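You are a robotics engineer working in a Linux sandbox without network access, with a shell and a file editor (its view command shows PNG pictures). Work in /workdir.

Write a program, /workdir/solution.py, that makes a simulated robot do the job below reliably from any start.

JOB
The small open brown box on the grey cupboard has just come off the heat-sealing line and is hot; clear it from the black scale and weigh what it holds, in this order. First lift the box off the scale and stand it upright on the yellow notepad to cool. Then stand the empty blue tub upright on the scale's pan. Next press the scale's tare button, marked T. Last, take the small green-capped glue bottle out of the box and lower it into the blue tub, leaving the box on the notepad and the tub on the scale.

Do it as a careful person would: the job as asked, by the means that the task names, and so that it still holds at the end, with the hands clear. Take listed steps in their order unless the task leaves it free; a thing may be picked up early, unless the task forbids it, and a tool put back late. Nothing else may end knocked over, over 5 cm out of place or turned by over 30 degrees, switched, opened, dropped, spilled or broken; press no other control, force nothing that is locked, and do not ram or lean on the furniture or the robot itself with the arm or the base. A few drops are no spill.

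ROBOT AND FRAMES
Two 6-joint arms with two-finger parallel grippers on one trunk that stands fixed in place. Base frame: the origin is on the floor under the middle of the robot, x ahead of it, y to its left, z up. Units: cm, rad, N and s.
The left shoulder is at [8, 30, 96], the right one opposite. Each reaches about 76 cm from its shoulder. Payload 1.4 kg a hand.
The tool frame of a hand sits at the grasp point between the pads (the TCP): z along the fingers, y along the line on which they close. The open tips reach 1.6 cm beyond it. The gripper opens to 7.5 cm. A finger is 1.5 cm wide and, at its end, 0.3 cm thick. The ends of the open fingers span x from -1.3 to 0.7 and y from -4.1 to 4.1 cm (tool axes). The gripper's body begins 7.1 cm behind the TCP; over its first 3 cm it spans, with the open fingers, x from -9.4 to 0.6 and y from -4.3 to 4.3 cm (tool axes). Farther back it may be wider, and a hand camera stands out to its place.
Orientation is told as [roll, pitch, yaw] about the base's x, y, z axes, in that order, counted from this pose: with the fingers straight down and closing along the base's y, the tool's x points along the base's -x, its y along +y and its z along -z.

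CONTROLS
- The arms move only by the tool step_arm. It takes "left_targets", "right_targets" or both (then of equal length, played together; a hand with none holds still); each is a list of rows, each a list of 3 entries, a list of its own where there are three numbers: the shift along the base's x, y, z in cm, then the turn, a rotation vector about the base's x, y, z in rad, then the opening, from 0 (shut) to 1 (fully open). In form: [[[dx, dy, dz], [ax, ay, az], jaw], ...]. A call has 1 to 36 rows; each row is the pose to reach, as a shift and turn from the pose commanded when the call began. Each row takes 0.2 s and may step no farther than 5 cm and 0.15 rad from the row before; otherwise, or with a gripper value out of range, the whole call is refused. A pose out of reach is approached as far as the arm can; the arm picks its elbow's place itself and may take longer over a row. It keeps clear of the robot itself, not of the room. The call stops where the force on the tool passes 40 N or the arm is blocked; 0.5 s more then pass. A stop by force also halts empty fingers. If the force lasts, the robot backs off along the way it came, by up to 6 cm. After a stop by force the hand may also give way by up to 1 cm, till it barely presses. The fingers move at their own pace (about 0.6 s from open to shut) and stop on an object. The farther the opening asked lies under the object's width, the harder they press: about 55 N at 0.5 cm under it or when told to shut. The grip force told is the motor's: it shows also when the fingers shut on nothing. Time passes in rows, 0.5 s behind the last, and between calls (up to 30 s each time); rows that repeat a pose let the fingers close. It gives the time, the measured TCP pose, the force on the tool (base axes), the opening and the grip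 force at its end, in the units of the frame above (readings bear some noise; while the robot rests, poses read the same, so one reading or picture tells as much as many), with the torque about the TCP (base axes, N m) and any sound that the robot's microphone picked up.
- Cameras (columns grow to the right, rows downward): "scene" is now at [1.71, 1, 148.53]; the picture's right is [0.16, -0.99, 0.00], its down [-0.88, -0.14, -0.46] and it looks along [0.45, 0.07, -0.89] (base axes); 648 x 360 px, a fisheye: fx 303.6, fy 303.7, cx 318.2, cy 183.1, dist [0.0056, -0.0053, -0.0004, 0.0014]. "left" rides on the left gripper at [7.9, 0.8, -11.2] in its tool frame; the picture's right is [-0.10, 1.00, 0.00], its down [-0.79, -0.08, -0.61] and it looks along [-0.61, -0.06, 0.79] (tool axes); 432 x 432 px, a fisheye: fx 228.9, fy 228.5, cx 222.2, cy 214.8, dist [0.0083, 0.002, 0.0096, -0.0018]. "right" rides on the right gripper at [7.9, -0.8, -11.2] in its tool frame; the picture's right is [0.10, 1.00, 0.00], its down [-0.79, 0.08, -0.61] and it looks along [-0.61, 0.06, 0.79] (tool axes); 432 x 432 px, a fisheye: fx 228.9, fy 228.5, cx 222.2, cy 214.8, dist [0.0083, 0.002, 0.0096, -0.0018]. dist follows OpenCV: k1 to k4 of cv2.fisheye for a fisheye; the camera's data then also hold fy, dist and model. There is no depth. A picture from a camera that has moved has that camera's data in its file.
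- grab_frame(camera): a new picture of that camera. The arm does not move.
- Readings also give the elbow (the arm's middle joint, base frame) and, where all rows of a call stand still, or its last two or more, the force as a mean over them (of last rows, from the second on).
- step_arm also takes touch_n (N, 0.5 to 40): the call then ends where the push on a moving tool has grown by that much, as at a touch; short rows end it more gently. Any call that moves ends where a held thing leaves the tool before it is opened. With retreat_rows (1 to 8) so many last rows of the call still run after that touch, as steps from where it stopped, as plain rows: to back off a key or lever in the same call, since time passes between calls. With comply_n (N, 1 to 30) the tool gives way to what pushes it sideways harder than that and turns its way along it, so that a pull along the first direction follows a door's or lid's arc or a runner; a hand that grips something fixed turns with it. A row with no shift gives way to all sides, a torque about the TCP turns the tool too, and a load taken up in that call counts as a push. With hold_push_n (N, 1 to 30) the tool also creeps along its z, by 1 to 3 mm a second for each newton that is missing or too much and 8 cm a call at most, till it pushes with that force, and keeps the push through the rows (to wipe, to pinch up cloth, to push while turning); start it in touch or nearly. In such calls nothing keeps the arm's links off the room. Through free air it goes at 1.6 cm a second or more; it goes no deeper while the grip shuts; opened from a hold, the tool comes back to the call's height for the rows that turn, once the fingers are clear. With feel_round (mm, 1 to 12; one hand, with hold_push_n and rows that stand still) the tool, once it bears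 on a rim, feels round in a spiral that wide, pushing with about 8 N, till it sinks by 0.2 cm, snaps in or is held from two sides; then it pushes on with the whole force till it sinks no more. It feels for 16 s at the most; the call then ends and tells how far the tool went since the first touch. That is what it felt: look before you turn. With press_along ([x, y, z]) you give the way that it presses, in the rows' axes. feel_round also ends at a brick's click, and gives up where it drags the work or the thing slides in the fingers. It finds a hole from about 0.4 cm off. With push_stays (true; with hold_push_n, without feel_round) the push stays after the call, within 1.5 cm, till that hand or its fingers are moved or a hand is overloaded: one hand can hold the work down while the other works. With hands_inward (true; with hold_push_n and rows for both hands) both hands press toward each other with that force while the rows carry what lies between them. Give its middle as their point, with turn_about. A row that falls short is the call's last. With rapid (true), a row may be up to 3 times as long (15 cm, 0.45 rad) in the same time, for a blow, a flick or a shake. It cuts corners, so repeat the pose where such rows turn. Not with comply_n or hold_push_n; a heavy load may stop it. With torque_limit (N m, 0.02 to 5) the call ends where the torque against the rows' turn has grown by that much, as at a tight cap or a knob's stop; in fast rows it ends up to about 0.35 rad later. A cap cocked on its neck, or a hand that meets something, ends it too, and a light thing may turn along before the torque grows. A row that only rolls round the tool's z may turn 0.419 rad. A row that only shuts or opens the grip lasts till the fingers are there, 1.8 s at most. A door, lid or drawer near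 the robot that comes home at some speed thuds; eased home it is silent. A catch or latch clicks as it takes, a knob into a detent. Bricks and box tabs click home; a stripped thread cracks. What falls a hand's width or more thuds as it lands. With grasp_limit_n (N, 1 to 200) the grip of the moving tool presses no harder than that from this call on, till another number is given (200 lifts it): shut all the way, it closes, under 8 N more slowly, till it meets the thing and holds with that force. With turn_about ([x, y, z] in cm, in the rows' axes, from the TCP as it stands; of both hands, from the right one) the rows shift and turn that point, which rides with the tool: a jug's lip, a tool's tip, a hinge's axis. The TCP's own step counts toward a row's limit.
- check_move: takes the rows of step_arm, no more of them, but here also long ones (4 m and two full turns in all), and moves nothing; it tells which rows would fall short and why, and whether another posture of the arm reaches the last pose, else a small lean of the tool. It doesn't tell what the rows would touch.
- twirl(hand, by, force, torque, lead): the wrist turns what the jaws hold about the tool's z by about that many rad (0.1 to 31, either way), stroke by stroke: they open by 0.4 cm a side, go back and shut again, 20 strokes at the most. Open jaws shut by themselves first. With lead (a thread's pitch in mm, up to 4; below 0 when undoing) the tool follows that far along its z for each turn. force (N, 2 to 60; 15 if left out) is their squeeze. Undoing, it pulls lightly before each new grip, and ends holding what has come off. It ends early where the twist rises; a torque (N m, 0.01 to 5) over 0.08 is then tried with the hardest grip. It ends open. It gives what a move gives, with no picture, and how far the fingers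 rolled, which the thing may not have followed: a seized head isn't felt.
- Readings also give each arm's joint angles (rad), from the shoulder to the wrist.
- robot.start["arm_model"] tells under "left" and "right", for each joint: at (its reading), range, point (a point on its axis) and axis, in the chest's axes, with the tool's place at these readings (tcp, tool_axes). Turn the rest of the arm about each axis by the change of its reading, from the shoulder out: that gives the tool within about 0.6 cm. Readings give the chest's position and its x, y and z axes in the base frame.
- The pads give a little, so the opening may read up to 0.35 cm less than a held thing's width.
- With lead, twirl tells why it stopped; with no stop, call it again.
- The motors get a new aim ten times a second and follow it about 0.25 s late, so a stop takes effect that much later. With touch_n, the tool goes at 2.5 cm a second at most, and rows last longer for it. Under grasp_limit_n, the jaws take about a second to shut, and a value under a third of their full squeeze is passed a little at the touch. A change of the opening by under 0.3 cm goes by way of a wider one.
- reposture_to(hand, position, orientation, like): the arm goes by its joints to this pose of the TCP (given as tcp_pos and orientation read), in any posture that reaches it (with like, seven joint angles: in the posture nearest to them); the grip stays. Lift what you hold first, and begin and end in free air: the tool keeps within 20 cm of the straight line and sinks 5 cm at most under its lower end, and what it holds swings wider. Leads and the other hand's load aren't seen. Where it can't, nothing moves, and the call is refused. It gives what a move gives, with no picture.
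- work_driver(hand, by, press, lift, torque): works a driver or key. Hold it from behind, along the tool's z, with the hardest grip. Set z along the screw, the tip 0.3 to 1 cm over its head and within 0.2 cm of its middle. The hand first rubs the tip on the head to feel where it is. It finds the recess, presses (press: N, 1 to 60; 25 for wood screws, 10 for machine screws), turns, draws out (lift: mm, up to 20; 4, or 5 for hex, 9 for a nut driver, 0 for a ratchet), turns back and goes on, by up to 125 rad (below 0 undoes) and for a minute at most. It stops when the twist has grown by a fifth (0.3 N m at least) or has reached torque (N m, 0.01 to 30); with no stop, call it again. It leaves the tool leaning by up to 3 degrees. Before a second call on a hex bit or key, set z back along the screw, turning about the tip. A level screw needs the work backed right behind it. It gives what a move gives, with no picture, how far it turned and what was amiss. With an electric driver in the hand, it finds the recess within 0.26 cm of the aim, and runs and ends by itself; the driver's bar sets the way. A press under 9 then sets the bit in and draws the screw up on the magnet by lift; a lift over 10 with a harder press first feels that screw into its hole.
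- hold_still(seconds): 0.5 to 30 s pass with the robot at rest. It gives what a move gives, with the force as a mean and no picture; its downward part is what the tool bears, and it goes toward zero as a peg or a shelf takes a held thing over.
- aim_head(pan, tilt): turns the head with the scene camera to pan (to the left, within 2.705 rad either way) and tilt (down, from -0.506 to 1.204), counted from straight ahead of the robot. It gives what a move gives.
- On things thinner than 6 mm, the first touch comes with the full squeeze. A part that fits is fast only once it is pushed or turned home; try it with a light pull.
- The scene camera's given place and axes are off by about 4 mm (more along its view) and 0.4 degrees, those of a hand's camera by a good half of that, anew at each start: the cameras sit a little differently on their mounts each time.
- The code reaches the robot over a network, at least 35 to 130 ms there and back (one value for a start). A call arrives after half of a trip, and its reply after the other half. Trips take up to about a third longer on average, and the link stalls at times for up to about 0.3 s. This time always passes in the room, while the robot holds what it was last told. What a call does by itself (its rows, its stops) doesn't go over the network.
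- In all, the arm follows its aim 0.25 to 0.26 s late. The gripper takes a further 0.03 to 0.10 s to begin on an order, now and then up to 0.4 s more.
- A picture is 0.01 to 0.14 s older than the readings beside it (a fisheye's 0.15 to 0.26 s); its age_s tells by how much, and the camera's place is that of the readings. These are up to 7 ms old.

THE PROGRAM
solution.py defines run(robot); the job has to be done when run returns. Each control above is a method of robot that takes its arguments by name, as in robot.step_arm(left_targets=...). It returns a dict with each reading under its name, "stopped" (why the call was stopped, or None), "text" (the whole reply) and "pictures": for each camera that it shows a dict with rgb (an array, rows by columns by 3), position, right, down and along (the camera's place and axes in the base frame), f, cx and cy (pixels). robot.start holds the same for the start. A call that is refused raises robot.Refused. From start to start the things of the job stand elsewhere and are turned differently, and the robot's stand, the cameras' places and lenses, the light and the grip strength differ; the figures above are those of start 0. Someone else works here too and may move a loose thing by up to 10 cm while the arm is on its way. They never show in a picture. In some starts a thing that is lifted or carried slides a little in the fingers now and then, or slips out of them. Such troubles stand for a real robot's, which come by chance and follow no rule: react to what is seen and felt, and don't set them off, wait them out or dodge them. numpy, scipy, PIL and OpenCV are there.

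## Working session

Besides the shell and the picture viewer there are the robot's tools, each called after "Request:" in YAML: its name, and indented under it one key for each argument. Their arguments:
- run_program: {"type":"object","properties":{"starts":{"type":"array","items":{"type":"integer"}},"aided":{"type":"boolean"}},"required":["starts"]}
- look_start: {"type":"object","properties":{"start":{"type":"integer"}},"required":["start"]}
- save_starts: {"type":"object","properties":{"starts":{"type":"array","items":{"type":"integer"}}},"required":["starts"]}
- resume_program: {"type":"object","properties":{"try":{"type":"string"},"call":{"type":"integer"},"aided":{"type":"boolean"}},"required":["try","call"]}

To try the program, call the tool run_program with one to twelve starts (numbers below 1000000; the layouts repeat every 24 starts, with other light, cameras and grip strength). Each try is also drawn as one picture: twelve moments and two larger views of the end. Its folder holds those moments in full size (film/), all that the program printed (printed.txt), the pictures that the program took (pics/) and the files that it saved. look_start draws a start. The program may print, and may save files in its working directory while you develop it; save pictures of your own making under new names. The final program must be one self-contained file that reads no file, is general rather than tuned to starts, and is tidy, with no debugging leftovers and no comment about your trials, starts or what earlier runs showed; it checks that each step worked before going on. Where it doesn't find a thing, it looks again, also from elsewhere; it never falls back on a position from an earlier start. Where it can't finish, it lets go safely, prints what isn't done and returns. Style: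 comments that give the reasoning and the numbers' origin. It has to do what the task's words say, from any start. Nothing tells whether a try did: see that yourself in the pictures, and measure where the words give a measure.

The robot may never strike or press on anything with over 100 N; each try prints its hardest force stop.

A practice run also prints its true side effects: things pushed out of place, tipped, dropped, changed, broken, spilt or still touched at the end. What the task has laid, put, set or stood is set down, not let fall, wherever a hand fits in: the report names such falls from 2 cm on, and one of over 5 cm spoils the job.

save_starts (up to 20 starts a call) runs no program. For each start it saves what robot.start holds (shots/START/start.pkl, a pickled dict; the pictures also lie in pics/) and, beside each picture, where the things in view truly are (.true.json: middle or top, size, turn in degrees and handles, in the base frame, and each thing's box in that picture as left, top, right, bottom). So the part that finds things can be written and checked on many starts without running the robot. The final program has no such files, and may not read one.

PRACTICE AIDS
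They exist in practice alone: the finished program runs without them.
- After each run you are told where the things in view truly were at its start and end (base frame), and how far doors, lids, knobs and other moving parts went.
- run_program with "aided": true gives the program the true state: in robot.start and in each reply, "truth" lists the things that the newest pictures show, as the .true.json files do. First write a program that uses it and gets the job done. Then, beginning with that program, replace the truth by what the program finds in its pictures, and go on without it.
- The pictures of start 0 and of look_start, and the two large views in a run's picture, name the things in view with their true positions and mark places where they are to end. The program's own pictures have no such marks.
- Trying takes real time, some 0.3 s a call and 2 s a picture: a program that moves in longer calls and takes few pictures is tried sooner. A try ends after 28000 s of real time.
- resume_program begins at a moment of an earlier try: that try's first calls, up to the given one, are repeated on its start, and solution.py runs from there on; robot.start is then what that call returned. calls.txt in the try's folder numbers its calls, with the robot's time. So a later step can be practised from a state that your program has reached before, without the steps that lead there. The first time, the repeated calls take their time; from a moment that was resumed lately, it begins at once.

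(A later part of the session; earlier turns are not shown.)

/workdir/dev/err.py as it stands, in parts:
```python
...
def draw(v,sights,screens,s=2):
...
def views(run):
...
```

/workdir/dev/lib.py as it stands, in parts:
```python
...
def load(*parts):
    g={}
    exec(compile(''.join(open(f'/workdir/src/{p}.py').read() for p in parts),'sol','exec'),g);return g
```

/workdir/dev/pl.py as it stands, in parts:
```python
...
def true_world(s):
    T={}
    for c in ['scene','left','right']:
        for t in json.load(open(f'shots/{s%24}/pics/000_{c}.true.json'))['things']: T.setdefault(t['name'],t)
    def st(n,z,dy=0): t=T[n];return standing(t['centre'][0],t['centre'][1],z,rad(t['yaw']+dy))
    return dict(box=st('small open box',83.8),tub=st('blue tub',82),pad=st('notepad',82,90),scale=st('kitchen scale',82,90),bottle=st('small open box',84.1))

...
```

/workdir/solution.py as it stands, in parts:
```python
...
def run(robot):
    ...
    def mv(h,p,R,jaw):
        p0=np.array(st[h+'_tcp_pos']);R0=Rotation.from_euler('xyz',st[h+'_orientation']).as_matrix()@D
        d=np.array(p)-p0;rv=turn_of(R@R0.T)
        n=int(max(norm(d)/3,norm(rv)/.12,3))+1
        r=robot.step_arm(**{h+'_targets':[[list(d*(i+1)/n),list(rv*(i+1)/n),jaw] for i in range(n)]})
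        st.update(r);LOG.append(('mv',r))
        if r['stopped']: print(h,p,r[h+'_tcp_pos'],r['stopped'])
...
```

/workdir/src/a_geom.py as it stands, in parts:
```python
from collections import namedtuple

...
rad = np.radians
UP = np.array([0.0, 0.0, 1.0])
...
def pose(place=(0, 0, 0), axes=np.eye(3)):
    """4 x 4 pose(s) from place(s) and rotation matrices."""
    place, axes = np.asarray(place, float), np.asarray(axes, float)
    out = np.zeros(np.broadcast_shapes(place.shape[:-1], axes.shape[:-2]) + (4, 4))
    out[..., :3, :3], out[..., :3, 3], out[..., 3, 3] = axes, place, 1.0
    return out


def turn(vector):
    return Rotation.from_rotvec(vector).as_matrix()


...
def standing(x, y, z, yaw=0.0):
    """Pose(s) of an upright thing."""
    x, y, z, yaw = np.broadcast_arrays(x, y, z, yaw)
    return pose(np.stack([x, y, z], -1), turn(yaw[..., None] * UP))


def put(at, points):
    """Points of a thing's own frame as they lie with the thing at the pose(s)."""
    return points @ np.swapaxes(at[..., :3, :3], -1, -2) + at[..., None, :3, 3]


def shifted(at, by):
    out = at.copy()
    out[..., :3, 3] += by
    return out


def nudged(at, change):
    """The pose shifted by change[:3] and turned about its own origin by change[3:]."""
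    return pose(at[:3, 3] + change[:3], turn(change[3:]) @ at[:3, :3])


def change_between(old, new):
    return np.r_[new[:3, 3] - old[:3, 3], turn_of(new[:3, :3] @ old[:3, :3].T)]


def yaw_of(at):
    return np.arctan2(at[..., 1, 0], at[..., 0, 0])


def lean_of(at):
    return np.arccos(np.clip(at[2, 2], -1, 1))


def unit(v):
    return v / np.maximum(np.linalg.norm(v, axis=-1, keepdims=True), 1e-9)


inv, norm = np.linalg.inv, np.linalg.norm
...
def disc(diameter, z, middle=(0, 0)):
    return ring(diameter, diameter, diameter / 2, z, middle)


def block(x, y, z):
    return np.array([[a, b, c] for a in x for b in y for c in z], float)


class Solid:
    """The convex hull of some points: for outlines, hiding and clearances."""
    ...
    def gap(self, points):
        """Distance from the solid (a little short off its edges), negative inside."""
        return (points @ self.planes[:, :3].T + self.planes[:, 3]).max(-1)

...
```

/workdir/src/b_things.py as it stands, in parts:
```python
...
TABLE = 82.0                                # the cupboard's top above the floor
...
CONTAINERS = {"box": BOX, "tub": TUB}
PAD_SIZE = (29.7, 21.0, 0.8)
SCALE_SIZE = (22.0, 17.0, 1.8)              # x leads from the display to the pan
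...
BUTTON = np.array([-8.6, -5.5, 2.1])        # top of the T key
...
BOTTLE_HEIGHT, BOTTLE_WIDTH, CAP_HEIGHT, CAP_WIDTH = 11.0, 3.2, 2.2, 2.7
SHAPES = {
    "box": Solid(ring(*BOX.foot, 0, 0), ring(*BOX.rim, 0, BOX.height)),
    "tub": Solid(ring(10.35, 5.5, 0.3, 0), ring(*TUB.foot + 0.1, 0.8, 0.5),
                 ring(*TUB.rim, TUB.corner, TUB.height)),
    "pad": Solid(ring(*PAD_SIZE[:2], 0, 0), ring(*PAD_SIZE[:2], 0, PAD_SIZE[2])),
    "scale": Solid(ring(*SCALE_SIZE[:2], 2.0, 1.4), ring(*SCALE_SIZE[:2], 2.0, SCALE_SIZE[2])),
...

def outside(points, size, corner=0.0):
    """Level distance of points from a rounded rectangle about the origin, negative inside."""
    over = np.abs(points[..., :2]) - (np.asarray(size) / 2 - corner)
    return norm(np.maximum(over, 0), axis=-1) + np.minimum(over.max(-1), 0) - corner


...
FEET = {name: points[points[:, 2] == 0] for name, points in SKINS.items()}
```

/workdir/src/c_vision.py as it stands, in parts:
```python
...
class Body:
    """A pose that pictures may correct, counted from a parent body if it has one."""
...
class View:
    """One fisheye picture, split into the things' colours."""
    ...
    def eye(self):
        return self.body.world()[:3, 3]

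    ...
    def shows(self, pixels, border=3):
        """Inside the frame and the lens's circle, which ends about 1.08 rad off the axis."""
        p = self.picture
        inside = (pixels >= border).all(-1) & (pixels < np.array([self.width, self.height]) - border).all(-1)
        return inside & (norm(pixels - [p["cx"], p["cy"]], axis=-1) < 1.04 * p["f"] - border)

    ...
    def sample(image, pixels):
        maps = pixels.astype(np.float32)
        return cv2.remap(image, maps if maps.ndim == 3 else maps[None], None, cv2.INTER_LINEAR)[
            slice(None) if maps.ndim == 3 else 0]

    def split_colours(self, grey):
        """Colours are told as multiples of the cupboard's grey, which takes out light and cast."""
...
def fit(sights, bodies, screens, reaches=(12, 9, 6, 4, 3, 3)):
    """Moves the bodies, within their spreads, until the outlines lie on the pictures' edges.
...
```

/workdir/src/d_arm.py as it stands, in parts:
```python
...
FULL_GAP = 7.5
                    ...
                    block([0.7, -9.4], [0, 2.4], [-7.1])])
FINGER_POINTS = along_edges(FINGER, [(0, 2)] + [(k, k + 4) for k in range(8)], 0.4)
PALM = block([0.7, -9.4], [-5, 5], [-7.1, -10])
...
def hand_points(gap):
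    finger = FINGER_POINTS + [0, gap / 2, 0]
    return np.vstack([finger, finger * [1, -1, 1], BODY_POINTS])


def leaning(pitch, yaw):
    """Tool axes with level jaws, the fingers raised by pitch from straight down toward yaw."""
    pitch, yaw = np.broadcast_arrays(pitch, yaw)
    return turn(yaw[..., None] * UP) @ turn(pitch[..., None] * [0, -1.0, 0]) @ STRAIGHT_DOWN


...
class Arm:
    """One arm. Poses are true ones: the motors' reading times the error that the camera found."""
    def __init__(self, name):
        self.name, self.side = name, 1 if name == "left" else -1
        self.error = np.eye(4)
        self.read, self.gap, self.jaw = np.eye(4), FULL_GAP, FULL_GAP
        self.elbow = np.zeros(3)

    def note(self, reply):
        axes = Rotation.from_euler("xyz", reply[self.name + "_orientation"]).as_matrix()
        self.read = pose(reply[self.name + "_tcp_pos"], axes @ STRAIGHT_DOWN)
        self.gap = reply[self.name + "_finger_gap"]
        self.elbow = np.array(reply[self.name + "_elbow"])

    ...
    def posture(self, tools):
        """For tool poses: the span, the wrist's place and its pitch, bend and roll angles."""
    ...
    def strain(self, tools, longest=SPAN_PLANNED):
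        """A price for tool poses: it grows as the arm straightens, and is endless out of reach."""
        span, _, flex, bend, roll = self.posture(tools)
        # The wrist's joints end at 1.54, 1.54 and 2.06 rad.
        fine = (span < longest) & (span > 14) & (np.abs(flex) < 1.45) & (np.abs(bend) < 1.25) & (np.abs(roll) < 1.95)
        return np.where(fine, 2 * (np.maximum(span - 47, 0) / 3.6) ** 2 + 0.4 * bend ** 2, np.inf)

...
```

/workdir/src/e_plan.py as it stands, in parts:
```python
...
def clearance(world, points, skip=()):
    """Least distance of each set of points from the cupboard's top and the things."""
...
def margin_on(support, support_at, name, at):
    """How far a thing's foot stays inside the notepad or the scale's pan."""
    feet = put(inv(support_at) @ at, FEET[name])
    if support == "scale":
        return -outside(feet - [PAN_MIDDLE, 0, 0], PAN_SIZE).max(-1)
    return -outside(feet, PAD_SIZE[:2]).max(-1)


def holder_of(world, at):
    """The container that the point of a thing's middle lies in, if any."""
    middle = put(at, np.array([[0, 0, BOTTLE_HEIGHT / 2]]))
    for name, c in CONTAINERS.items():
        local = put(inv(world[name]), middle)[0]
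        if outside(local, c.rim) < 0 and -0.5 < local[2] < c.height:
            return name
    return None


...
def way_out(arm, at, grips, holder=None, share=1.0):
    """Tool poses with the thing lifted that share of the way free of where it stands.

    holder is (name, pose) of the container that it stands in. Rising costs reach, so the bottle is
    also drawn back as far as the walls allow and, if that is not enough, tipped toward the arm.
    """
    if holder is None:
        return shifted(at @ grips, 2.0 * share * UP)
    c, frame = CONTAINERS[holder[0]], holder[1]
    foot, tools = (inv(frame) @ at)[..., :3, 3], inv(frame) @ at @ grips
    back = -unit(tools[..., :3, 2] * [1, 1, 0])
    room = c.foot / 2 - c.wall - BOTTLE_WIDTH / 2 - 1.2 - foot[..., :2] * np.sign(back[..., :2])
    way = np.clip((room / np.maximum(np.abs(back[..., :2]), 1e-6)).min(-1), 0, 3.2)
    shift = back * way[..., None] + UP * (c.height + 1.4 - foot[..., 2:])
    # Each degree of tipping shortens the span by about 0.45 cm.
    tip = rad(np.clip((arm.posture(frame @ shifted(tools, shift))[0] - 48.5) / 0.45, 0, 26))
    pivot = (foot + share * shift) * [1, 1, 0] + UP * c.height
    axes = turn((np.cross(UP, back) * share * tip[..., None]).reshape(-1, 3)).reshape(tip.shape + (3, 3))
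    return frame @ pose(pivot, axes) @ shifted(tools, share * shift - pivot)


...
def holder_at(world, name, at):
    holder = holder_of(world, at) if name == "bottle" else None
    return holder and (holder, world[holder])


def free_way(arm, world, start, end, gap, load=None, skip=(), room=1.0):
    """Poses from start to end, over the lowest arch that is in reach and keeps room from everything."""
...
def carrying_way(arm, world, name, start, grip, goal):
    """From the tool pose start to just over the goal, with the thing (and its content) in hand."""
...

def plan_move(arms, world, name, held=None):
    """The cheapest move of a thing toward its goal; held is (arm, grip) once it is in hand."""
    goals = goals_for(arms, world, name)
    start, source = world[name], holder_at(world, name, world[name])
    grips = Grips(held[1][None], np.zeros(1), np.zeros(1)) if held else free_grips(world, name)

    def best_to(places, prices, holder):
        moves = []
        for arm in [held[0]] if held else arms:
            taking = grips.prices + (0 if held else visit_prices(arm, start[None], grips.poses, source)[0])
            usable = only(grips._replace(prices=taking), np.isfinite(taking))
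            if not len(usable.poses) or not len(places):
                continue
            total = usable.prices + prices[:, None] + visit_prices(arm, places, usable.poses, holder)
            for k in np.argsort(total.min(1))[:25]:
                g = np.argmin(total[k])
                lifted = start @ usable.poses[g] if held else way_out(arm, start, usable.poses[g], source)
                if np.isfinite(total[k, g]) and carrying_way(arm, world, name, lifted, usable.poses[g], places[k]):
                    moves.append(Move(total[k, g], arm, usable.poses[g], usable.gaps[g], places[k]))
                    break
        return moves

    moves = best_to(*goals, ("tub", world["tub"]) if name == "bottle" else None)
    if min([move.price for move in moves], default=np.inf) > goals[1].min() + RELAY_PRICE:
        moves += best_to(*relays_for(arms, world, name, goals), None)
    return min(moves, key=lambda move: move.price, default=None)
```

View /workdir/dev/z.png

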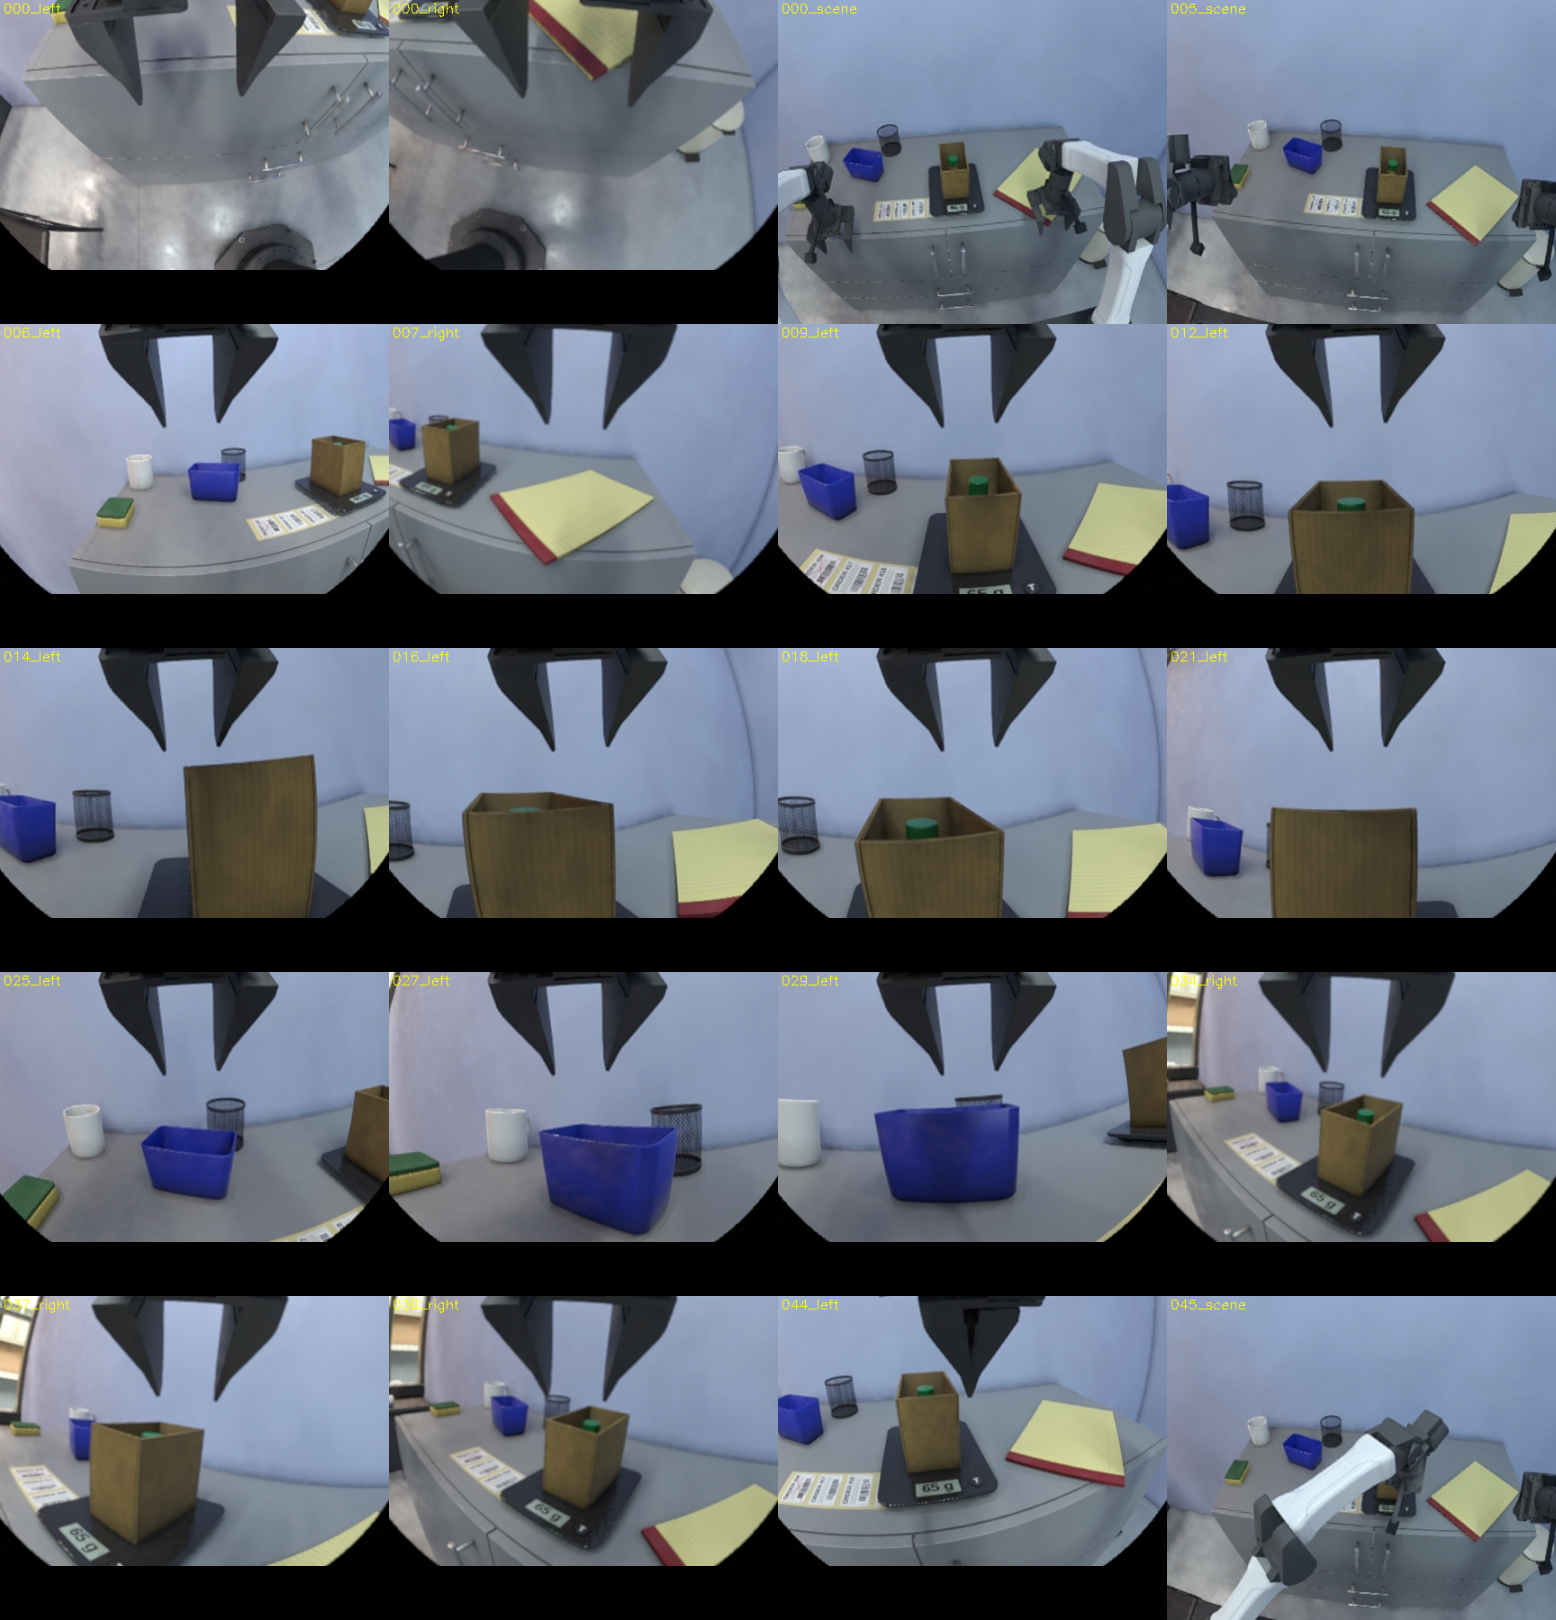

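```bash
cd /workdir && python3 - <<'E'
import pickle,numpy as np
L=pickle.load(open('runs/006_start4/log.pkl','rb'))
for t,r in L[:14]:
    if t=='mv': print(r['t'],r['left_finger_gap'],r['left_tcp_pos'],r['stopped'])
print(L[2][1]['text'])
print({k:v for k,v in L[3][1]['pictures']['scene'].items() if k!='rgb'})
E
cat dev/tips.py; cat runs/006_start4/calls.txt | head -20
```

```text
0.0 7.5 [39.44, 30.15, 88.65] None
3.4 3.79 [38.04, 33.9, 106.0] None
5.6 3.79 [38.04, 33.91, 106.0] None
9.2 3.79 [53.53, -1.51, 103.91] None
10.7 3.79 [60.59, -4.22, 102.22] None
12.2 3.79 [62.16, -0.18, 97.96] None
13.7 3.79 [61.75, -7.47, 100.27] None
t: 5.6
left_tcp_pos: [38.04, 33.91, 106.0]
left_orientation: [-0.004, -0.894, 0.004]
left_contact_force: [1.8, -1.5, 1.6]
left_wrist_torque: [0.02, 0.04, 0.06]
left_finger_gap: 3.79
left_finger_force: 0.2
left_joint angles: [-0.176, -0.405, 0.0, 2.047, 0.614, 1.433, -0.11]
left_elbow: [-2.41, 28.7, 120.29]
right_tcp_pos: [37.93, -33.93, 105.97]
right_orientation: [0.007, -0.892, -0.01]
right_contact_force: [3.6, 0.3, 3.0]
right_wrist_torque: [0.01, 0.1, -0.09]
right_finger_gap: 3.8
right_finger_force: 0.0
right_joint angles: [-0.18, -0.408, 0.0, 2.049, 0.618, 1.431, -0.106]
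right_elbow: [-2.09, -28.98, 120.29]
right joints allow a turn about the tool's z of: [2.269, -1.92]
chest position: [-0.01, -0.01, 96.0]
chest axes: [[1.0, 0.0, 0.0], [0.0, 1.0, 0.0], [0.0, 0.0, 1.0]]
head pan, tilt: [0.099, 0.75]
{'position': array([  3.73,   0.83, 151.11]), 'right': array([ 0.0996, -0.995 ,  0.    ]), 'down': array([-0.6784, -0.0679, -0.7316]), 'along': array([ 0.7279,  0.0729, -0.6818]), 'f': 303.6, 'cx': 318.2, 'cy': 183.1, 'fy': 303.7, 'dist': array([ 0.0056, -0.0053, -0.0004,  0.0014]), 'model': 'fisheye', 'age_s': 0.173}
from err import *
# finger tips as the hand cameras see them, over the saved starts
o={'left':[],'right':[]}
for s in range(24):
    d=pickle.load(open(f'shots/{s}/start.pkl','rb'))
    for c in o:
        p=d['pictures'][c];g=cv2.GaussianBlur(p['rgb'].astype(np.float32).mean(2),(0,0),.7)
        row=[]
        for u0,u1 in((140,190),(265,310)):
            w=g[165:215,u0:u1];m=w<(np.median(w[:8])+np.percentile(w,3))/2
            n,l,stt,_=cv2.connectedComponentsWithStats(m.astype(np.uint8));k=1+np.argmax(stt[1:,4]);ys,xs=np.nonzero(l==k)
            row+=[u0+xs[ys<ys.min()+3].mean(),165+ys.min()]
        o[c].append(row)
for c in o:
    a=np.array(o[c]);print(c,np.median(a,0),1.48*np.median(abs(a-np.median(a,0)),0));print(((a[:,0]+a[:,2])/2).round(0),((a[:,1]+a[:,3])/2).round(0),(a[:,2]-a[:,0]).round(0))
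1 1.2 s aim_head
2 3.4 s step_arm
3 5.6 s step_arm
4 5.7 s grab_frame
5 5.8 s grab_frame
6 5.9 s grab_frame
7 9.2 s step_arm
8 9.3 s grab_frame
9 10.7 s step_arm
10 10.8 s grab_frame
11 12.2 s step_arm
12 12.3 s grab_frame
13 13.7 s step_arm
14 13.8 s grab_frame
15 14.8 s step_arm
16 14.9 s grab_frame
17 16.9 s step_arm
18 17.0 s grab_frame
19 20.6 s step_arm
20 22.4 s step_arm
```

```bash
cd /workdir && cat > src/f_eyes.py <<'E'


# ------------------------------------------------------------------ finding the things

THINGS = ("scale", "pad", "box", "tub", "bottle")
HAND_UNKNOWN = [1.5] * 3 + [0.08] * 3       # the motors' readings are off by up to 2 cm and 5 degrees
HAND_KNOWN = [0.4] * 3 + [0.02] * 3         # and that error changes by so much with the posture
IN_HAND = [0.5] * 3 + [0.08] * 3


def levels_under(world, points):
    """Height of the cupboard, notepad or scale under each point."""
    z = np.full(points.shape[:-1], TABLE)
    for name, size in (("pad", PAD_SIZE), ("scale", SCALE_SIZE)):
        if name in world:
            z[outside(put(inv(world[name]), points), size[:2]) < 0] = TABLE + size[2]
    return z


def at_rest(world, name, at):
    """A body for a thing that nobody holds: gravity settles its height and lean where it stands flat."""
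    if name in ("pad", "scale"):
        return Body(standing(*at[:2, 3], TABLE, yaw_of(at)), [1, 1, 0, 0, 0, 0.1])
    holder = holder_of(world, at) if name == "bottle" else None
    levels = levels_under(world, put(at, FEET[name]))
    if holder:
        levels = np.array([world[holder][2, 3] + CONTAINERS[holder].floor])
    if np.ptp(levels) > 0 or lean_of(at) > rad(8):
        return Body(at, [1, 1, 0.5, 0.1, 0.1, 0.1])
    if name == "bottle":
        # A round thing has no yaw; its frame is laid along its container, away from the robot.
        yaw = (yaw_of(world[holder]) + np.pi / 2) % np.pi - np.pi / 2 if holder else 0.0
        return Body(standing(*at[:2, 3], levels[0], yaw), [1, 1, 0.05, 0, 0, 0])
    return Body(standing(*at[:2, 3], levels[0], yaw_of(at)), [1, 1, 0.05, 0.003, 0.003, 0.1])


def probes_of(name):
    """Points just inside a thing's outline, which must all show its colour."""
    if name in ("pad", "scale"):
        length, width, height = PAD_SIZE if name == "pad" else SCALE_SIZE
        return block(np.linspace(-1, 1, 7) * (length / 2 - 1), np.linspace(-1, 1, 5) * (width / 2 - 1), [height])
    if name == "bottle":
        return np.vstack([disc(CAP_WIDTH - 1, BOTTLE_HEIGHT - down)[::3] for down in (0.1, 0.8)])
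    c = CONTAINERS[name]
    return np.vstack([block(np.linspace(-1, 1, 5) * (size[0] / 2 - 0.8), [0.6 - size[1] / 2, size[1] / 2 - 0.6], [z])
                      for size, z in ((c.foot, 0.8), (c.foot, c.height / 2), (c.rim, c.height - 0.5))])


def colour_of(name):
    return "cap" if name == "bottle" else name


def likely_places(views, world, name, arm_screens):
    """The places all over the cupboard's top that suit a thing's colour best."""
    step = 1.0 if name == "bottle" else 2.0
    spots = block(np.arange(44, 94, step), np.arange(-48, 66, step), [0])
    yaws = np.zeros(1) if name == "bottle" else rad(np.arange(-90, 90, 15))
    z = levels_under({} if name in ("pad", "scale") else world, spots)
    places = standing(spots[:, :1], spots[:, 1:2], z[:, None], yaws).reshape(-1, 4, 4)
    points, scores = put(places, probes_of(name)), 0
    for view in views:
        # What lies behind an arm or a container speaks neither for nor against a place.
        evidence = np.maximum(view.masks["box"], view.masks["tub"]) * (name != "bottle") - 1
        evidence[view.masks[colour_of(name)] > 0] = 1
        for solid, body in arm_screens:
            corners = view.pixels(put(body.world(), solid.corners))
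            if view.body.parent is None or body.parent is view.body.parent:
                cv2.fillConvexPoly(evidence, cv2.convexHull(corners.astype(np.int32)), 0)
        pixels = view.pixels(points)
        scores = scores + (view.sample(evidence, pixels) * view.shows(pixels)).mean(1)
    found = []
    while len(found) < 5 and scores.max() > 0.1:
        best = places[np.argmax(scores)]
        found.append(best)
        scores[(norm(places[:, :2, 3] - best[:2, 3], axis=1) < 2.1)
               & (np.abs(np.sin(yaw_of(places) - yaw_of(best))) < 0.3)] = 0
    return found


class Scene:
    """The pictures of one moment, and the poses of hands and things that explain them."""

    def __init__(self, arms, world, pictures, grey, held):
        self.hands = {arm.name: Body(arm.at(), arm.doubt * (arm.name in pictures)) for arm in arms}
        self.arm_screens = [screen for arm in arms for screen in arm.screens(self.hands[arm.name])]
        self.views = []
        for camera, p in pictures.items():
            at = pose(p["position"], np.array([p["right"], p["down"], p["along"]]).T)
            arm = next((arm for arm in arms if arm.name == camera), None)
            self.views.append(View(p, Body(arm.mount @ inv(arm.read) @ at, parent=self.hands[camera]) if arm else Body(at)))
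            self.views[-1].split_colours(grey.get(camera, grey.get("scene")))
            grey[camera] = self.views[-1].grey
        self.bodies = {name: at_rest(world, name, at) for name, at in world.items()}
        self.carried = []
        if held:
            self.carried = [held.name]
            self.bodies[held.name] = Body(inv(held.grip), IN_HAND, self.hands[held.arm.name])
            if holder_of(world, world["bottle"]) == held.name:
                self.carried.append("bottle")
                inside = inv(world[held.name]) @ world["bottle"]
                self.bodies["bottle"] = Body(inside, [0.5, 0.5, 0, 0, 0, 0], self.bodies[held.name])

    def world(self):
        return {name: body.world() for name, body in self.bodies.items()}

    def screens(self):
        """Containers hide with their walls only, so that the cap shows through the opening."""
        return self.arm_screens + [(solid, body) for name, body in self.bodies.items() for solid in SCREENS[name]]

    def adjust(self, names, reaches, hands=True):
        """Fits these things; tells for each in how many points it should show, and the share that does."""
        sights = [(view, colour_of(name), self.bodies[name]) for name in names for view in self.views]
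        free = [self.bodies[name] for name in names] + list(self.hands.values()) * hands
        for body in free:
            body.at = body.prior
        scores = np.array(fit(sights, free, self.screens(), reaches)).reshape(len(names), -1, 2)
        return dict(zip(names, scores))

    def search(self, name, views):
        """Looks for a thing all over the top and keeps the place where most of its outline shows."""
        world, kept, best = self.world(), self.bodies.get(name), 0
        for place in likely_places(views, world, name, self.arm_screens):
            self.bodies[name] = at_rest(world, name, place)
            self.adjust([name], (9, 6, 4, 3), hands=False)
            self.bodies[name] = at_rest(world, name, self.bodies[name].at)
            score = self.adjust([name], (4, 3), hands=False)[name]
            if seen(score) and score[:, 0] @ (score[:, 1] - 0.5) > best:
                kept, best = self.bodies[name], score[:, 0] @ (score[:, 1] - 0.5)
        self.bodies.pop(name, None)
        if kept:
            self.bodies[name] = kept
        return best > 0

    def explain(self, reaches):
        """Fits everything and searches what is not where it was. Returns the things seen and missed."""
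        for name in THINGS:
            if name not in self.bodies:
                self.search(name, self.views[:1])
        scores = self.adjust(list(self.bodies), reaches) if self.bodies else {}
        missed = [name for name in THINGS if name in scores and amiss(scores[name])]
        if missed and len(missed) < len(scores):
            self.adjust([name for name in scores if name not in missed], reaches)
        for name in missed:
            before = self.bodies[name].prior
            self.bodies[name].at = before
            if name not in self.carried and self.search(name, self.views) and name in CONTAINERS:
                self.take_along(name, before)
        if missed:
            scores = self.adjust(list(self.bodies), reaches)
        missed = [name for name in scores if amiss(scores[name])]
        if missed and len(missed) < len(scores):
            self.adjust([name for name in scores if name not in missed], reaches)
        for name in missed:
            self.bodies[name].at = self.bodies[name].prior
        self.scores = scores
        return {name for name in scores if seen(scores[name]) and name not in missed}, set(missed)

    def take_along(self, name, before):
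        """A container that was moved has most likely taken its content along."""
        world, now = self.world(), self.bodies[name].at
        if "bottle" in world and "bottle" not in self.carried and holder_of({name: before}, world["bottle"]):
            self.bodies["bottle"] = at_rest(world, "bottle", now @ inv(before) @ world["bottle"])


def seen(score):
    """score holds, for each view, the outline's points in view and the share that lie on an edge."""
    return bool(((score[:, 0] >= 5) & (score[:, 1] > 0.6)).any()) and not amiss(score)


def amiss(score):
    return bool(((score[:, 0] >= 8) & (score[:, 1] < 0.4)).any())
E
cat > src/g_job.py <<'E'


# ------------------------------------------------------------------ the job

Held = namedtuple("Held", "arm name grip")
FREE, CARRY, FINE = 1.0, 2.5, 8.0           # paces: 1 is about 15 cm a second on average


class Setback(Exception):
    """A step did not go as planned. The job looks again and goes on from what it sees."""


def parked(arm):
    """Beside the head's view of the cupboard, and well before its front edge."""
    return pose([34, 44 * arm.side, 106], leaning(0.9, 0.0))


def lookout(arm, world, tool, gap):
    """A pose behind and above a grip, from which the hand's camera sees into things."""
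    ahead = unit(tool[:3, 2] * [1, 1, 0])
    home = unit(([6, 30 * arm.side, 0] - tool[:3, 3]) * [1, 1, 0])
    over = max(np.arccos(-tool[2, 2]) - rad(46), 0)
    for rise, back, dip in itertools.product((8, 6.5, 5), (8, 11), (over, over / 2, 0)):
        at = nudged(tool, np.r_[rise * UP + back * unit(home - 2 * ahead), dip * np.cross(UP, ahead)])
        if np.isfinite(arm.strain(at)) and clearance(world, put(at, hand_points(gap))) > 1.5:
            return at
    return shifted(tool, 5 * UP + 9 * home)


def backed_off(world, tool, gap, room):
    """The tool drawn out of a grip, half upward and half along its fingers, till it is over all rims."""
    way = unit(UP - tool[:3, 2])
    filled = [(SHAPES[name], inv(world[name])) for name in ("box", "tub", "bottle")]
    for far in np.arange(1, 12, 0.25):
        points = put(shifted(tool, far * way), hand_points(gap))
        if min(solid.gap(put(frame, points)).min() for solid, frame in filled) > room:
            break
    return shifted(tool, far * way)


class Job:
    def __init__(self, robot):
        self.robot, self.arms = robot, [Arm("left"), Arm("right")]
        self.world, self.grey, self.seen, self.missed = {}, {}, set(), set()
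        self.held, self.tared = None, False
        for arm in self.arms:
            arm.note(robot.start)

    # ---- moving

    def call(self, control, **arguments):
        reply = getattr(self.robot, control)(**arguments)
        for arm in self.arms:
            arm.note(reply)
        if self.held:
            self.follow()
        return reply

    def follow(self):
        """The held thing and its content go with the hand."""
        arm, name, grip = self.held
        change = arm.at() @ inv(grip) @ inv(self.world[name])
        for rider in {name} | ({"bottle"} if holder_of(self.world, self.world["bottle"]) == name else set()):
            self.world[rider] = change @ self.world[rider]

    def glide(self, arm, target, pace, **options):
        """A straight move that starts and ends softly. Returns why it was stopped, if it was."""
        while True:
            change = change_between(arm.read, target @ inv(arm.error))
            # At their fastest the rows step 1.57 times their mean: 4.7 cm or 0.12 rad.
            count = int(pace * max(norm(change[:3]) / 3.0, norm(change[3:]) / 0.075)) + 2
            rows = min(count, 36)
            shares = (1 - np.cos(np.pi * np.arange(1, rows + 1) / rows)) / 2 * rows / count
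            targets = [[list(change[:3] * s), list(change[3:] * s), arm.jaw / FULL_GAP] for s in shares]
            reply = self.call("step_arm", **{arm.name + "_targets": targets}, **options)
            if reply["stopped"] or rows == count:
                return reply["stopped"]

    def go(self, arm, path, pace, **options):
        for target in path:
            stopped = self.glide(arm, target, pace, **options)
            if stopped:
                raise Setback(f"the {arm.name} arm was stopped: {stopped}")

    def settle(self, arm, target):
        """Friction leaves the tool a little off its aim; this takes the rest out."""
        for _ in range(3):
            change = change_between(arm.at(), target)
            if norm(change[:3]) > 0.1 or norm(change[3:]) > 0.012:
                self.go(arm, [target], FINE)

    def travel(self, arm, target, pace=FREE):
        path = free_way(arm, self.world, arm.at(), target, arm.jaw, room=2.0)
        if path is None:
            raise Setback(f"there is no free way for the {arm.name} hand")
        self.go(arm, path, pace)

    def set_jaws(self, arm, gap, step=FULL_GAP):
        """Steps of under 0.3 cm would make the jaws open wider first."""
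        count = max(int(abs(gap - arm.jaw) / step), 1)
        gaps = list(np.linspace(arm.jaw, gap, count + 1)[1:]) + [gap]
        arm.jaw = gap
        return self.call("step_arm", **{arm.name + "_targets": [[[0, 0, 0], [0, 0, 0], g / FULL_GAP] for g in gaps]})

    def park(self, arm):
        target = parked(arm)
        if norm(change_between(arm.at(), target)[:3]) > 4:
            path = free_way(arm, self.world, arm.at(), target, arm.jaw, room=2.0) if self.world else None
            self.go(arm, path or [target], FREE)

    # ---- looking

    def look(self, arm=None):
        """Takes the head's picture and a hand's, and corrects what is known of hand and things."""
        self.call("hold_still", seconds=0.5)            # pictures are up to 0.26 s old
        pictures = {}
        for camera in ["scene"] + [arm.name] * bool(arm):
            pictures[camera] = self.robot.grab_frame(camera=camera)["pictures"][camera]
        scene = Scene(self.arms, self.world, pictures, self.grey, self.held)
        first = arm and arm.doubt[0] > HAND_KNOWN[0]
        self.seen, self.missed = scene.explain((30, 25, 20, 16) * bool(first) + (12, 9, 6, 4, 3, 3))
        self.world = scene.world()
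        if arm and any(scene.scores[name][1, 0] * scene.scores[name][1, 1] > 25 for name in self.seen):
            arm.error, arm.doubt = inv(arm.read) @ scene.hands[arm.name].at, np.array(HAND_KNOWN)
        if self.held:
            self.held = self.held._replace(grip=inv(scene.bodies[self.held.name].at))
        self.trace(scene, arm)
        return scene

    def trace(self, scene, arm):
        pass

    def survey(self):
        """Finds all things with the arms out of the way."""
        for arm in self.arms:
            self.park(arm)
        self.look()
        if len(self.seen) < len(THINGS):
            raise Setback("not seen: " + ", ".join(set(THINGS) - self.seen))

    def learn_hand(self, arm):
        """Shows the scale to a hand's camera from a safe distance, to learn where the hand truly is."""
        scale = self.world["scale"][:3, 3]
        place = np.array([scale[0] - 19, scale[1] + np.clip(30 * arm.side - scale[1], -16, 16), 107])
        self.travel(arm, pose(place, leaning(rad(42), np.arctan2(*(scale - place)[1::-1]) * 0.7)))
        self.look(arm)
        self.look(arm)
        self.park(arm)

    # ---- moving a thing

    def watch(self, arm, name):
        """A look on the way to a thing, which has to be still where it was."""
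        before = self.world[name]
        self.look(arm)
        change = change_between(before, self.world[name])
        if name in self.missed or norm(change[:3]) > 1.5 or (name != "bottle" and abs(np.sin(change[5])) > 0.15):
            raise Setback(f"the {name} is not where it was")

    def take(self, name):
        move = plan_move(self.arms, self.world, name)
        if move is None:
            raise Setback(f"no grip of the {name} is in reach")
        arm = move.arm
        self.set_jaws(arm, move.gap)
        self.travel(arm, lookout(arm, self.world, self.world[name] @ move.grip, move.gap))
        self.watch(arm, name)
        move = plan_move(self.arms, self.world, name, only_arm=arm)
        if move is None:
            raise Setback(f"no grip of the {name} is in reach")
        self.say(move, name)
        if abs(move.gap - arm.jaw) > 0.1:
            self.set_jaws(arm, move.gap)

        def aim(room=None):
            tool = self.world[name] @ move.grip
            return backed_off(self.world, tool, move.gap, room) if room else tool

        self.travel(arm, aim(1.2), CARRY)
        for _ in range(3):
            self.watch(arm, name)
            off = norm(change_between(arm.at(), aim(1.2))[:3])
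            self.settle(arm, aim(0.6))
            if off < 0.5:
                break
        self.go(arm, [aim()], FINE)
        self.watch(arm, name)
        self.settle(arm, aim())
        self.set_jaws(arm, 0.0, 0.45)
        self.held = Held(arm, name, inv(self.world[name]) @ arm.at())
        return move

    def say(self, move, name):
        pass

    def check_hold(self):
        arm, name, _ = self.held
        self.look(arm)
        if name in self.missed:
            raise Setback(f"the {name} is not in the hand")

    def shift(self, name):
        """Moves a thing to its goal, or to a place from which another grip gets it there."""
        move = self.take(name)
        arm, start, source = move.arm, self.world[name], holder_at(self.world, name, self.world[name])
        shares = np.linspace(0, 1, 5)[1:] if source else [1.0]
        self.go(arm, [way_out(arm, start, self.held.grip, source, share) for share in shares], FINE)
        self.check_hold()
        goal = move.goal
        path = carrying_way(arm, self.world, name, arm.at(), self.held.grip, goal)
        if path is None:
            raise Setback(f"there is no free way for the {name}")
        self.go(arm, path, CARRY)
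        self.check_hold()
        holder = holder_at(self.world, name, goal)
        shares = (1, 0.75, 0.5, 0.25, 0.08) if holder else (1, 0.4)
        self.go(arm, [way_out(arm, goal, self.held.grip, holder, share) for share in shares], FINE)
        self.check_hold()
        self.settle(arm, shifted(goal, 0.5 * UP) @ self.held.grip)
        self.glide(arm, shifted(goal, -0.15 * UP) @ self.held.grip, 2 * FINE)
        self.check_hold()
        self.release(arm, max(move.gap, 3.6) if name == "bottle" else move.gap)

    def release(self, arm, gap):
        self.held = None
        self.set_jaws(arm, gap, 0.45)
        self.go(arm, [backed_off(self.world, arm.at(), gap, 1.5)], FINE / 2)

    # ---- the tare

    def tare(self):
        best = None
        for arm in self.arms:
            pitch, yaw = [a.ravel() for a in np.meshgrid(rad(np.arange(20, 51, 5)), rad(np.arange(-60, 61, 10)))]
            axes = leaning(pitch, yaw)
            grips = pose(BUTTON - axes @ FINGERTIP, axes)
            tools = self.world["scale"] @ grips
            room = clearance(self.world, put(tools, hand_points(0.0)), ("scale",))
            prices = arm.strain(shifted(tools, 3 * UP)) + (pitch - rad(30)) ** 2 + 0.3 * yaw ** 2 + np.maximum(3 - room, 0) ** 2
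            if best is None or prices.min() < best[0]:
                best = prices.min(), arm, grips[np.argmin(prices)]
        _, arm, grip = best

        def aim(height):
            return shifted(self.world["scale"] @ grip, height * UP)

        self.set_jaws(arm, 0.0)
        self.travel(arm, nudged(aim(7), np.r_[-3, 0, 0, 0, 0, 0]))
        self.watch(arm, "scale")
        self.go(arm, [aim(2)], FINE / 2)
        self.watch(arm, "scale")
        self.settle(arm, aim(0.8))
        print(self.glide(arm, aim(-0.9), 2 * FINE, touch_n=10))
        self.look(arm)
        self.go(arm, [aim(2), nudged(aim(7), np.r_[-3, 0, 0, 0, 0, 0])], FINE / 2)
        self.look(arm)
        self.tared = True

    # ---- the whole

    def next_step(self):
        world = self.world
        if margin_on("pad", world["pad"], "box", world["box"]) < 0.2:
            return "box"
        if margin_on("scale", world["scale"], "tub", world["tub"]) < -0.3:
            return "tub"
        if not self.tared:
            return "tare"
        if holder_of(world, world["bottle"]) != "tub":
            return "bottle"
        return None

    def work(self):
        self.call("aim_head", pan=0.1, tilt=0.75)
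        self.survey()
        for arm in self.arms:
            self.learn_hand(arm)
        for _ in range(12):
            try:
                self.survey()
                step = self.next_step()
                if step is None:
                    return
                self.tare() if step == "tare" else self.shift(step)
            except Setback as reason:
                print("Setback:", reason)
                for arm in self.arms:
                    if self.held and self.held.arm is arm:
                        self.release(arm, 3.6)
                    elif norm(arm.at()[:3, 3] - parked(arm)[:3, 3]) > 4:
                        self.go(arm, [backed_off(self.world, arm.at(), arm.jaw, 1.5)], FINE / 2)


def run(robot):
    Job(robot).work()
E
cat > src/z_dev.py <<'E'


# ---- development only
import pickle, traceback, time


class Recorder:
    def __init__(self, robot):
        self.robot, self.start, self.Refused, self.log = robot, robot.start, robot.Refused, [("start", {}, robot.start)]
        self.truth, self.last = {}, robot.start

    def __getattr__(self, name):
        def call(**arguments):
            reply = getattr(self.robot, name)(**arguments)
            self.log.append((name, arguments, reply))
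            if name == "grab_frame":
                self.truth.update({t["name"]: t for t in reply.get("truth", [])})
            else:
                self.last = reply
            if reply.get("stopped"):
                print("   call", len(self.log) - 1, "stopped:", reply["stopped"])
            for key in reply:
                if "sound" in key and reply[key]:
                    print("   call", len(self.log) - 1, key, reply[key])
            return reply
        return call


TRUE_NAMES = {"box": "small open box", "tub": "blue tub", "pad": "notepad", "scale": "kitchen scale", "bottle": "lid"}
MIDDLES = {"box": 6.1, "tub": 4.4, "pad": .4, "scale": .9, "bottle": 9.9}


def trace(self, scene, arm):
    r = self.robot
    out = "#%d %s" % (len(r.log) - 1, arm.name[0] if arm else "-")
    if arm:
        hand = scene.hands[arm.name]
        c = change_between(hand.prior, hand.at)
        out += " dh%.1f/%.1f" % (norm(c[:3]), np.degrees(norm(c[3:])))
    for name in THINGS:
        if name in scene.scores:
            out += " %s%s[%s]" % (name[:3], "!" if name in self.missed else "" if name in self.seen else "?",
                                  ",".join("%d:%d" % (n, 100 * s) for n, s in scene.scores[name]))
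            t = r.truth.get(TRUE_NAMES[name])
            if t:
                e = put(self.world[name], np.array([[0, 0, MIDDLES[name]]]))[0] - t["centre"]
                if name != "scale" or norm(e) > 1:
                    out += "(%.1f %.1f %.1f)" % tuple(e)
    if self.held:
        at = self.world[self.held.name]
        out += " HELD z%.2f lean%.1f gap%.2f" % (at[2, 3], np.degrees(lean_of(at)), self.held.arm.gap)
    r.truth = {}
    print(out)
    if hasattr(r.robot, "draw"):
        r.robot.draw(self, scene, len(r.log) - 1)


def say(self, m, name):
    p = self.world[name] @ m.grip
    print("PLAN %s %s > %s gap %.1f pitch %.0f yaw %.0f grip %s span %.1f/%.1f price %.1f" % (
        name, m.arm.name, m.goal[:3, 3].round(1), m.gap, np.degrees(np.arccos(-p[2, 2])), np.degrees(np.arctan2(p[1, 2], p[0, 2])),
        m.grip[:3, 3].round(1), m.arm.posture(p)[0], m.arm.posture(m.goal @ m.grip)[0], m.price))


Job.trace, Job.say = trace, say
real_run = run


def run(robot):
    recorder = Recorder(robot)
    try:
        real_run(recorder)
    except Exception:
        print(traceback.format_exc())
    if not hasattr(robot, "draw"):
        pickle.dump(recorder.log, open("log.pkl", "wb"))
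E
python3 - <<'E'
import re
def sub(f,a,b):
    s=open(f).read(); assert a in s,(f,a); open(f,'w').write(s.replace(a,b))
sub('src/a_geom.py','from collections import namedtuple','import itertools\nfrom collections import namedtuple')
sub('src/d_arm.py','        self.error = np.eye(4)\n','        self.error, self.doubt, self.mount = np.eye(4), np.array(HAND_UNKNOWN), np.eye(4)\n')
sub('src/d_arm.py','FINGER_POINTS =','FINGERTIP = np.array([0.5, 0, 1.55])       # lowest point of the shut fingers when they lean\nFINGER_POINTS =')
sub('src/b_things.py','''    for name, c in CONTAINERS.items():''' if False else '''def outside(points''','''

def walls_of(c):
    rims = [block([-l / 2, l / 2], [-w / 2, w / 2], [z]) for (l, w), z in ((c.foot, 0), (c.rim, c.height))]
    return [Solid(*(rim[[a, b]] * shrink for rim in rims for shrink in (1, [0.96, 0.96, 1])))
            for a, b in ((0, 1), (1, 3), (3, 2), (2, 0))]


SCREENS = {name: walls_of(CONTAINERS[name]) if name in CONTAINERS else [solid] for name, solid in SHAPES.items()}


def outside(points'''.lstrip('\n'))
sub('src/e_plan.py','''    for name, c in CONTAINERS.items():
        local = put(inv(world[name]), middle)[0]
''','''    for name in CONTAINERS.keys() & world.keys():
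        c, local = CONTAINERS[name], put(inv(world[name]), middle)[0]
''')
sub('src/e_plan.py','def plan_move(arms, world, name, held=None):','def plan_move(arms, world, name, held=None, only_arm=None):')
sub('src/e_plan.py','for arm in [held[0]] if held else arms:','for arm in [held[0]] if held else [only_arm] if only_arm else arms:')
E
cat > dev/build.sh <<'E'
#!/bin/bash
cd /workdir
P="src/a_geom.py src/b_things.py src/c_vision.py src/d_arm.py src/e_plan.py src/f_eyes.py src/g_job.py"
if [ "$1" = final ]; then cat $P > solution.py; else cat $P src/z_dev.py > solution.py; fi
python3 -c "import ast;ast.parse(open('solution.py').read())"; wc -l solution.py
E
chmod +x dev/build.sh; dev/build.sh
cat > dev/first.py <<'E'
from lib import *
import time
globals().update(load('a_geom','b_things','c_vision','d_arm','e_plan','f_eyes','g_job'))
from pl import true_world
np.set_printoptions(precision=2,suppress=True,linewidth=200)
for s in map(int,sys.argv[1:]):
    d=pickle.load(open(f'shots/{s}/start.pkl','rb'));arms=[Arm('left'),Arm('right')]
    for a in arms:a.note(d)
    t=time.time()
    sc=Scene(arms,{},{'scene':d['pictures']['scene']},{},None)
    seen_,missed=sc.explain((12,9,6,4,3,3));w=sc.world();T=true_world(s)
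    print(s,'%.1fs'%(time.time()-t),' '.join('%s%s %d:%d e%.1f/%.0f'%(n,'' if n in seen_ else '!!',sc.scores[n][0,0],100*sc.scores[n][0,1],norm(w[n][:3,3]-T[n][:3,3]),np.degrees(np.arcsin(np.sin(yaw_of(w[n])-yaw_of(T[n]))))) if n in w else n+' NONE' for n in THINGS))
E
python3 dev/first.py $(seq 0 23)
```

```text
1312 solution.pyTraceback (most recent call last):
  File "/workdir/dev/first.py", line 11, in <module>
    seen_,missed=sc.explain((12,9,6,4,3,3));w=sc.world();T=true_world(s)
                 ~~~~~~~~~~^^^^^^^^^^^^^^^^
  File "sol", line 908, in explain
  File "sol", line 892, in search
  File "sol", line 829, in likely_places
  File "sol", line 34, in standing
  File "sol", line 24, in turn
  File "scipy/spatial/transform/_rotation.pyx", line 1280, in scipy.spatial.transform._rotation.Rotation.from_rotvec
ValueError: Expected `rot_vec` to have shape (3,) or (N, 3), got (1425, 12, 3)
```

```bash
cd /workdir && cat > dev/sub.py <<'E'
def sub(f,a,b,n=1):
    f='/workdir/src/'+f+'.py';s=open(f).read(); assert s.count(a)>=1,(f,a); assert n==0 or s.count(a)==n,(f,a,s.count(a)); open(f,'w').write(s.replace(a,b))
E
cd dev && python3 - <<'E'
from sub import sub
sub('a_geom','''    return Rotation.from_rotvec(vector).as_matrix()''','''    vector = np.asarray(vector, float)
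    return Rotation.from_rotvec(vector.reshape(-1, 3)).as_matrix().reshape(vector.shape + (3,))''')
sub('e_plan','''turn((np.cross(UP, back) * share * tip[..., None]).reshape(-1, 3)).reshape(tip.shape + (3, 3))''','turn(np.cross(UP, back) * share * tip[..., None])')
E
cd .. ; python3 dev/first.py $(seq 0 23)
```

```text
0 0.8s scale NONE pad 107:98 e0.9/-0 box 70:78 e3.3/-1 tub 38:97 e1.0/-1 bottle 14:100 e3.4/-1
1 0.8s scale 47:95 e1.2/0 pad 83:100 e1.0/1 box 49:83 e1.6/1 tub 20:100 e1.2/1 bottle 15:100 e1.3/2
2 0.7s scale NONE pad 114:98 e1.5/0 box 68:98 e3.5/-1 tub NONE bottle 14:100 e3.7/-1
3 0.8s scale NONE pad 109:99 e1.0/0 box 67:77 e2.8/-1 tub 32:65 e3.4/80 bottle 14:100 e2.9/-1
4 0.8s scale 47:100 e1.0/-0 pad 60:83 e0.9/0 box 60:91 e0.9/-1 tub 53:100 e1.0/-0 bottle 15:100 e0.9/-1
5 0.8s scale 57:77 e0.8/1 pad 117:95 e0.7/0 box NONE tub 36:88 e1.0/4 bottle 15:100 e0.7/0
6 0.8s scale 48:100 e0.7/-0 pad 82:95 e1.6/0 box 61:95 e0.6/1 tub 54:100 e0.5/-0 bottle 15:100 e0.7/-0
7 0.8s scale 42:100 e1.1/-0 pad 100:97 e1.1/0 box 48:83 e1.0/0 tub 25:84 e2.4/78 bottle 15:100 e1.1/0
8 0.8s scale 23:100 e1.8/0 pad 102:98 e1.6/0 box 46:91 e1.5/0 tub 35:100 e2.4/1 bottle 15:100 e1.9/0
9 0.7s scale NONE pad 105:94 e0.9/0 box 70:78 e3.0/-1 tub 13:76 e3.6/8 bottle 14:100 e3.1/-1
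10 0.8s scale 46:93 e0.6/-0 pad 103:89 e0.8/-1 box 48:91 e0.5/-0 tub 20:85 e1.4/6 bottle 15:100 e0.5/-0
11 0.7s scale 49:97 e1.4/0 pad 101:75 e0.5/0 box 48:93 e1.5/1 tub NONE bottle 15:93 e1.2/1
12 0.8s scale NONE pad 101:97 e0.1/0 box 69:71 e2.2/-1 tub 18:100 e0.9/4 bottle 14:100 e2.6/-1
13 0.8s scale 44:97 e1.2/0 pad 105:98 e2.0/-1 box 47:91 e0.9/1 tub 53:100 e1.1/-2 bottle 15:100 e1.1/1
14 0.6s scale NONE pad 116:98 e0.8/-0 box 70:100 e2.9/-0 tub NONE bottle 14:100 e3.2/-0
15 0.8s scale 47:100 e2.0/0 pad 52:86 e2.7/-0 box 61:85 e1.7/-2 tub 54:100 e1.8/1 bottle 15:100 e1.9/-1
16 0.8s scale 47:100 e1.1/1 pad 86:98 e1.6/-1 box 61:85 e1.0/2 tub 53:100 e0.7/-2 bottle 15:100 e1.1/2
17 0.8s scale 46:100 e1.4/0 pad 101:99 e1.7/0 box 46:91 e1.1/2 tub 21:85 e2.6/89 bottle 15:100 e1.4/2
18 0.8s scale 46:100 e0.1/-0 pad 100:97 e0.2/1 box 48:89 e0.2/1 tub 31:93 e0.1/-0 bottle 15:100 e0.1/1
19 0.8s scale NONE pad 101:99 e0.6/-0 box 70:72 e2.5/-1 tub 39:92 e0.4/-0 bottle 14:100 e2.7/-1
20 0.9s scale 43:95 e1.0/0 pad 108:97 e1.5/-0 box 46:89 e1.0/0 tub NONE bottle 15:100 e0.9/0
21 0.8s scale 44:95 e0.7/1 pad 102:91 e0.2/0 box 49:91 e1.0/2 tub 32:100 e1.0/-2 bottle 15:100 e0.7/2
22 0.8s scale 50:100 e0.1/0 pad 73:90 e0.7/-0 box 61:88 e0.2/-1 tub NONE bottle 15:100 e0.2/-1
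23 0.8s scale 44:95 e0.5/1 pad 96:98 e0.9/-0 box 48:87 e0.3/2 tub 19:78 e0.5/-30 bottle 15:100 e0.5/2
```

```bash
cd /workdir && dev/build.sh
```

```text
1313 solution.py
```

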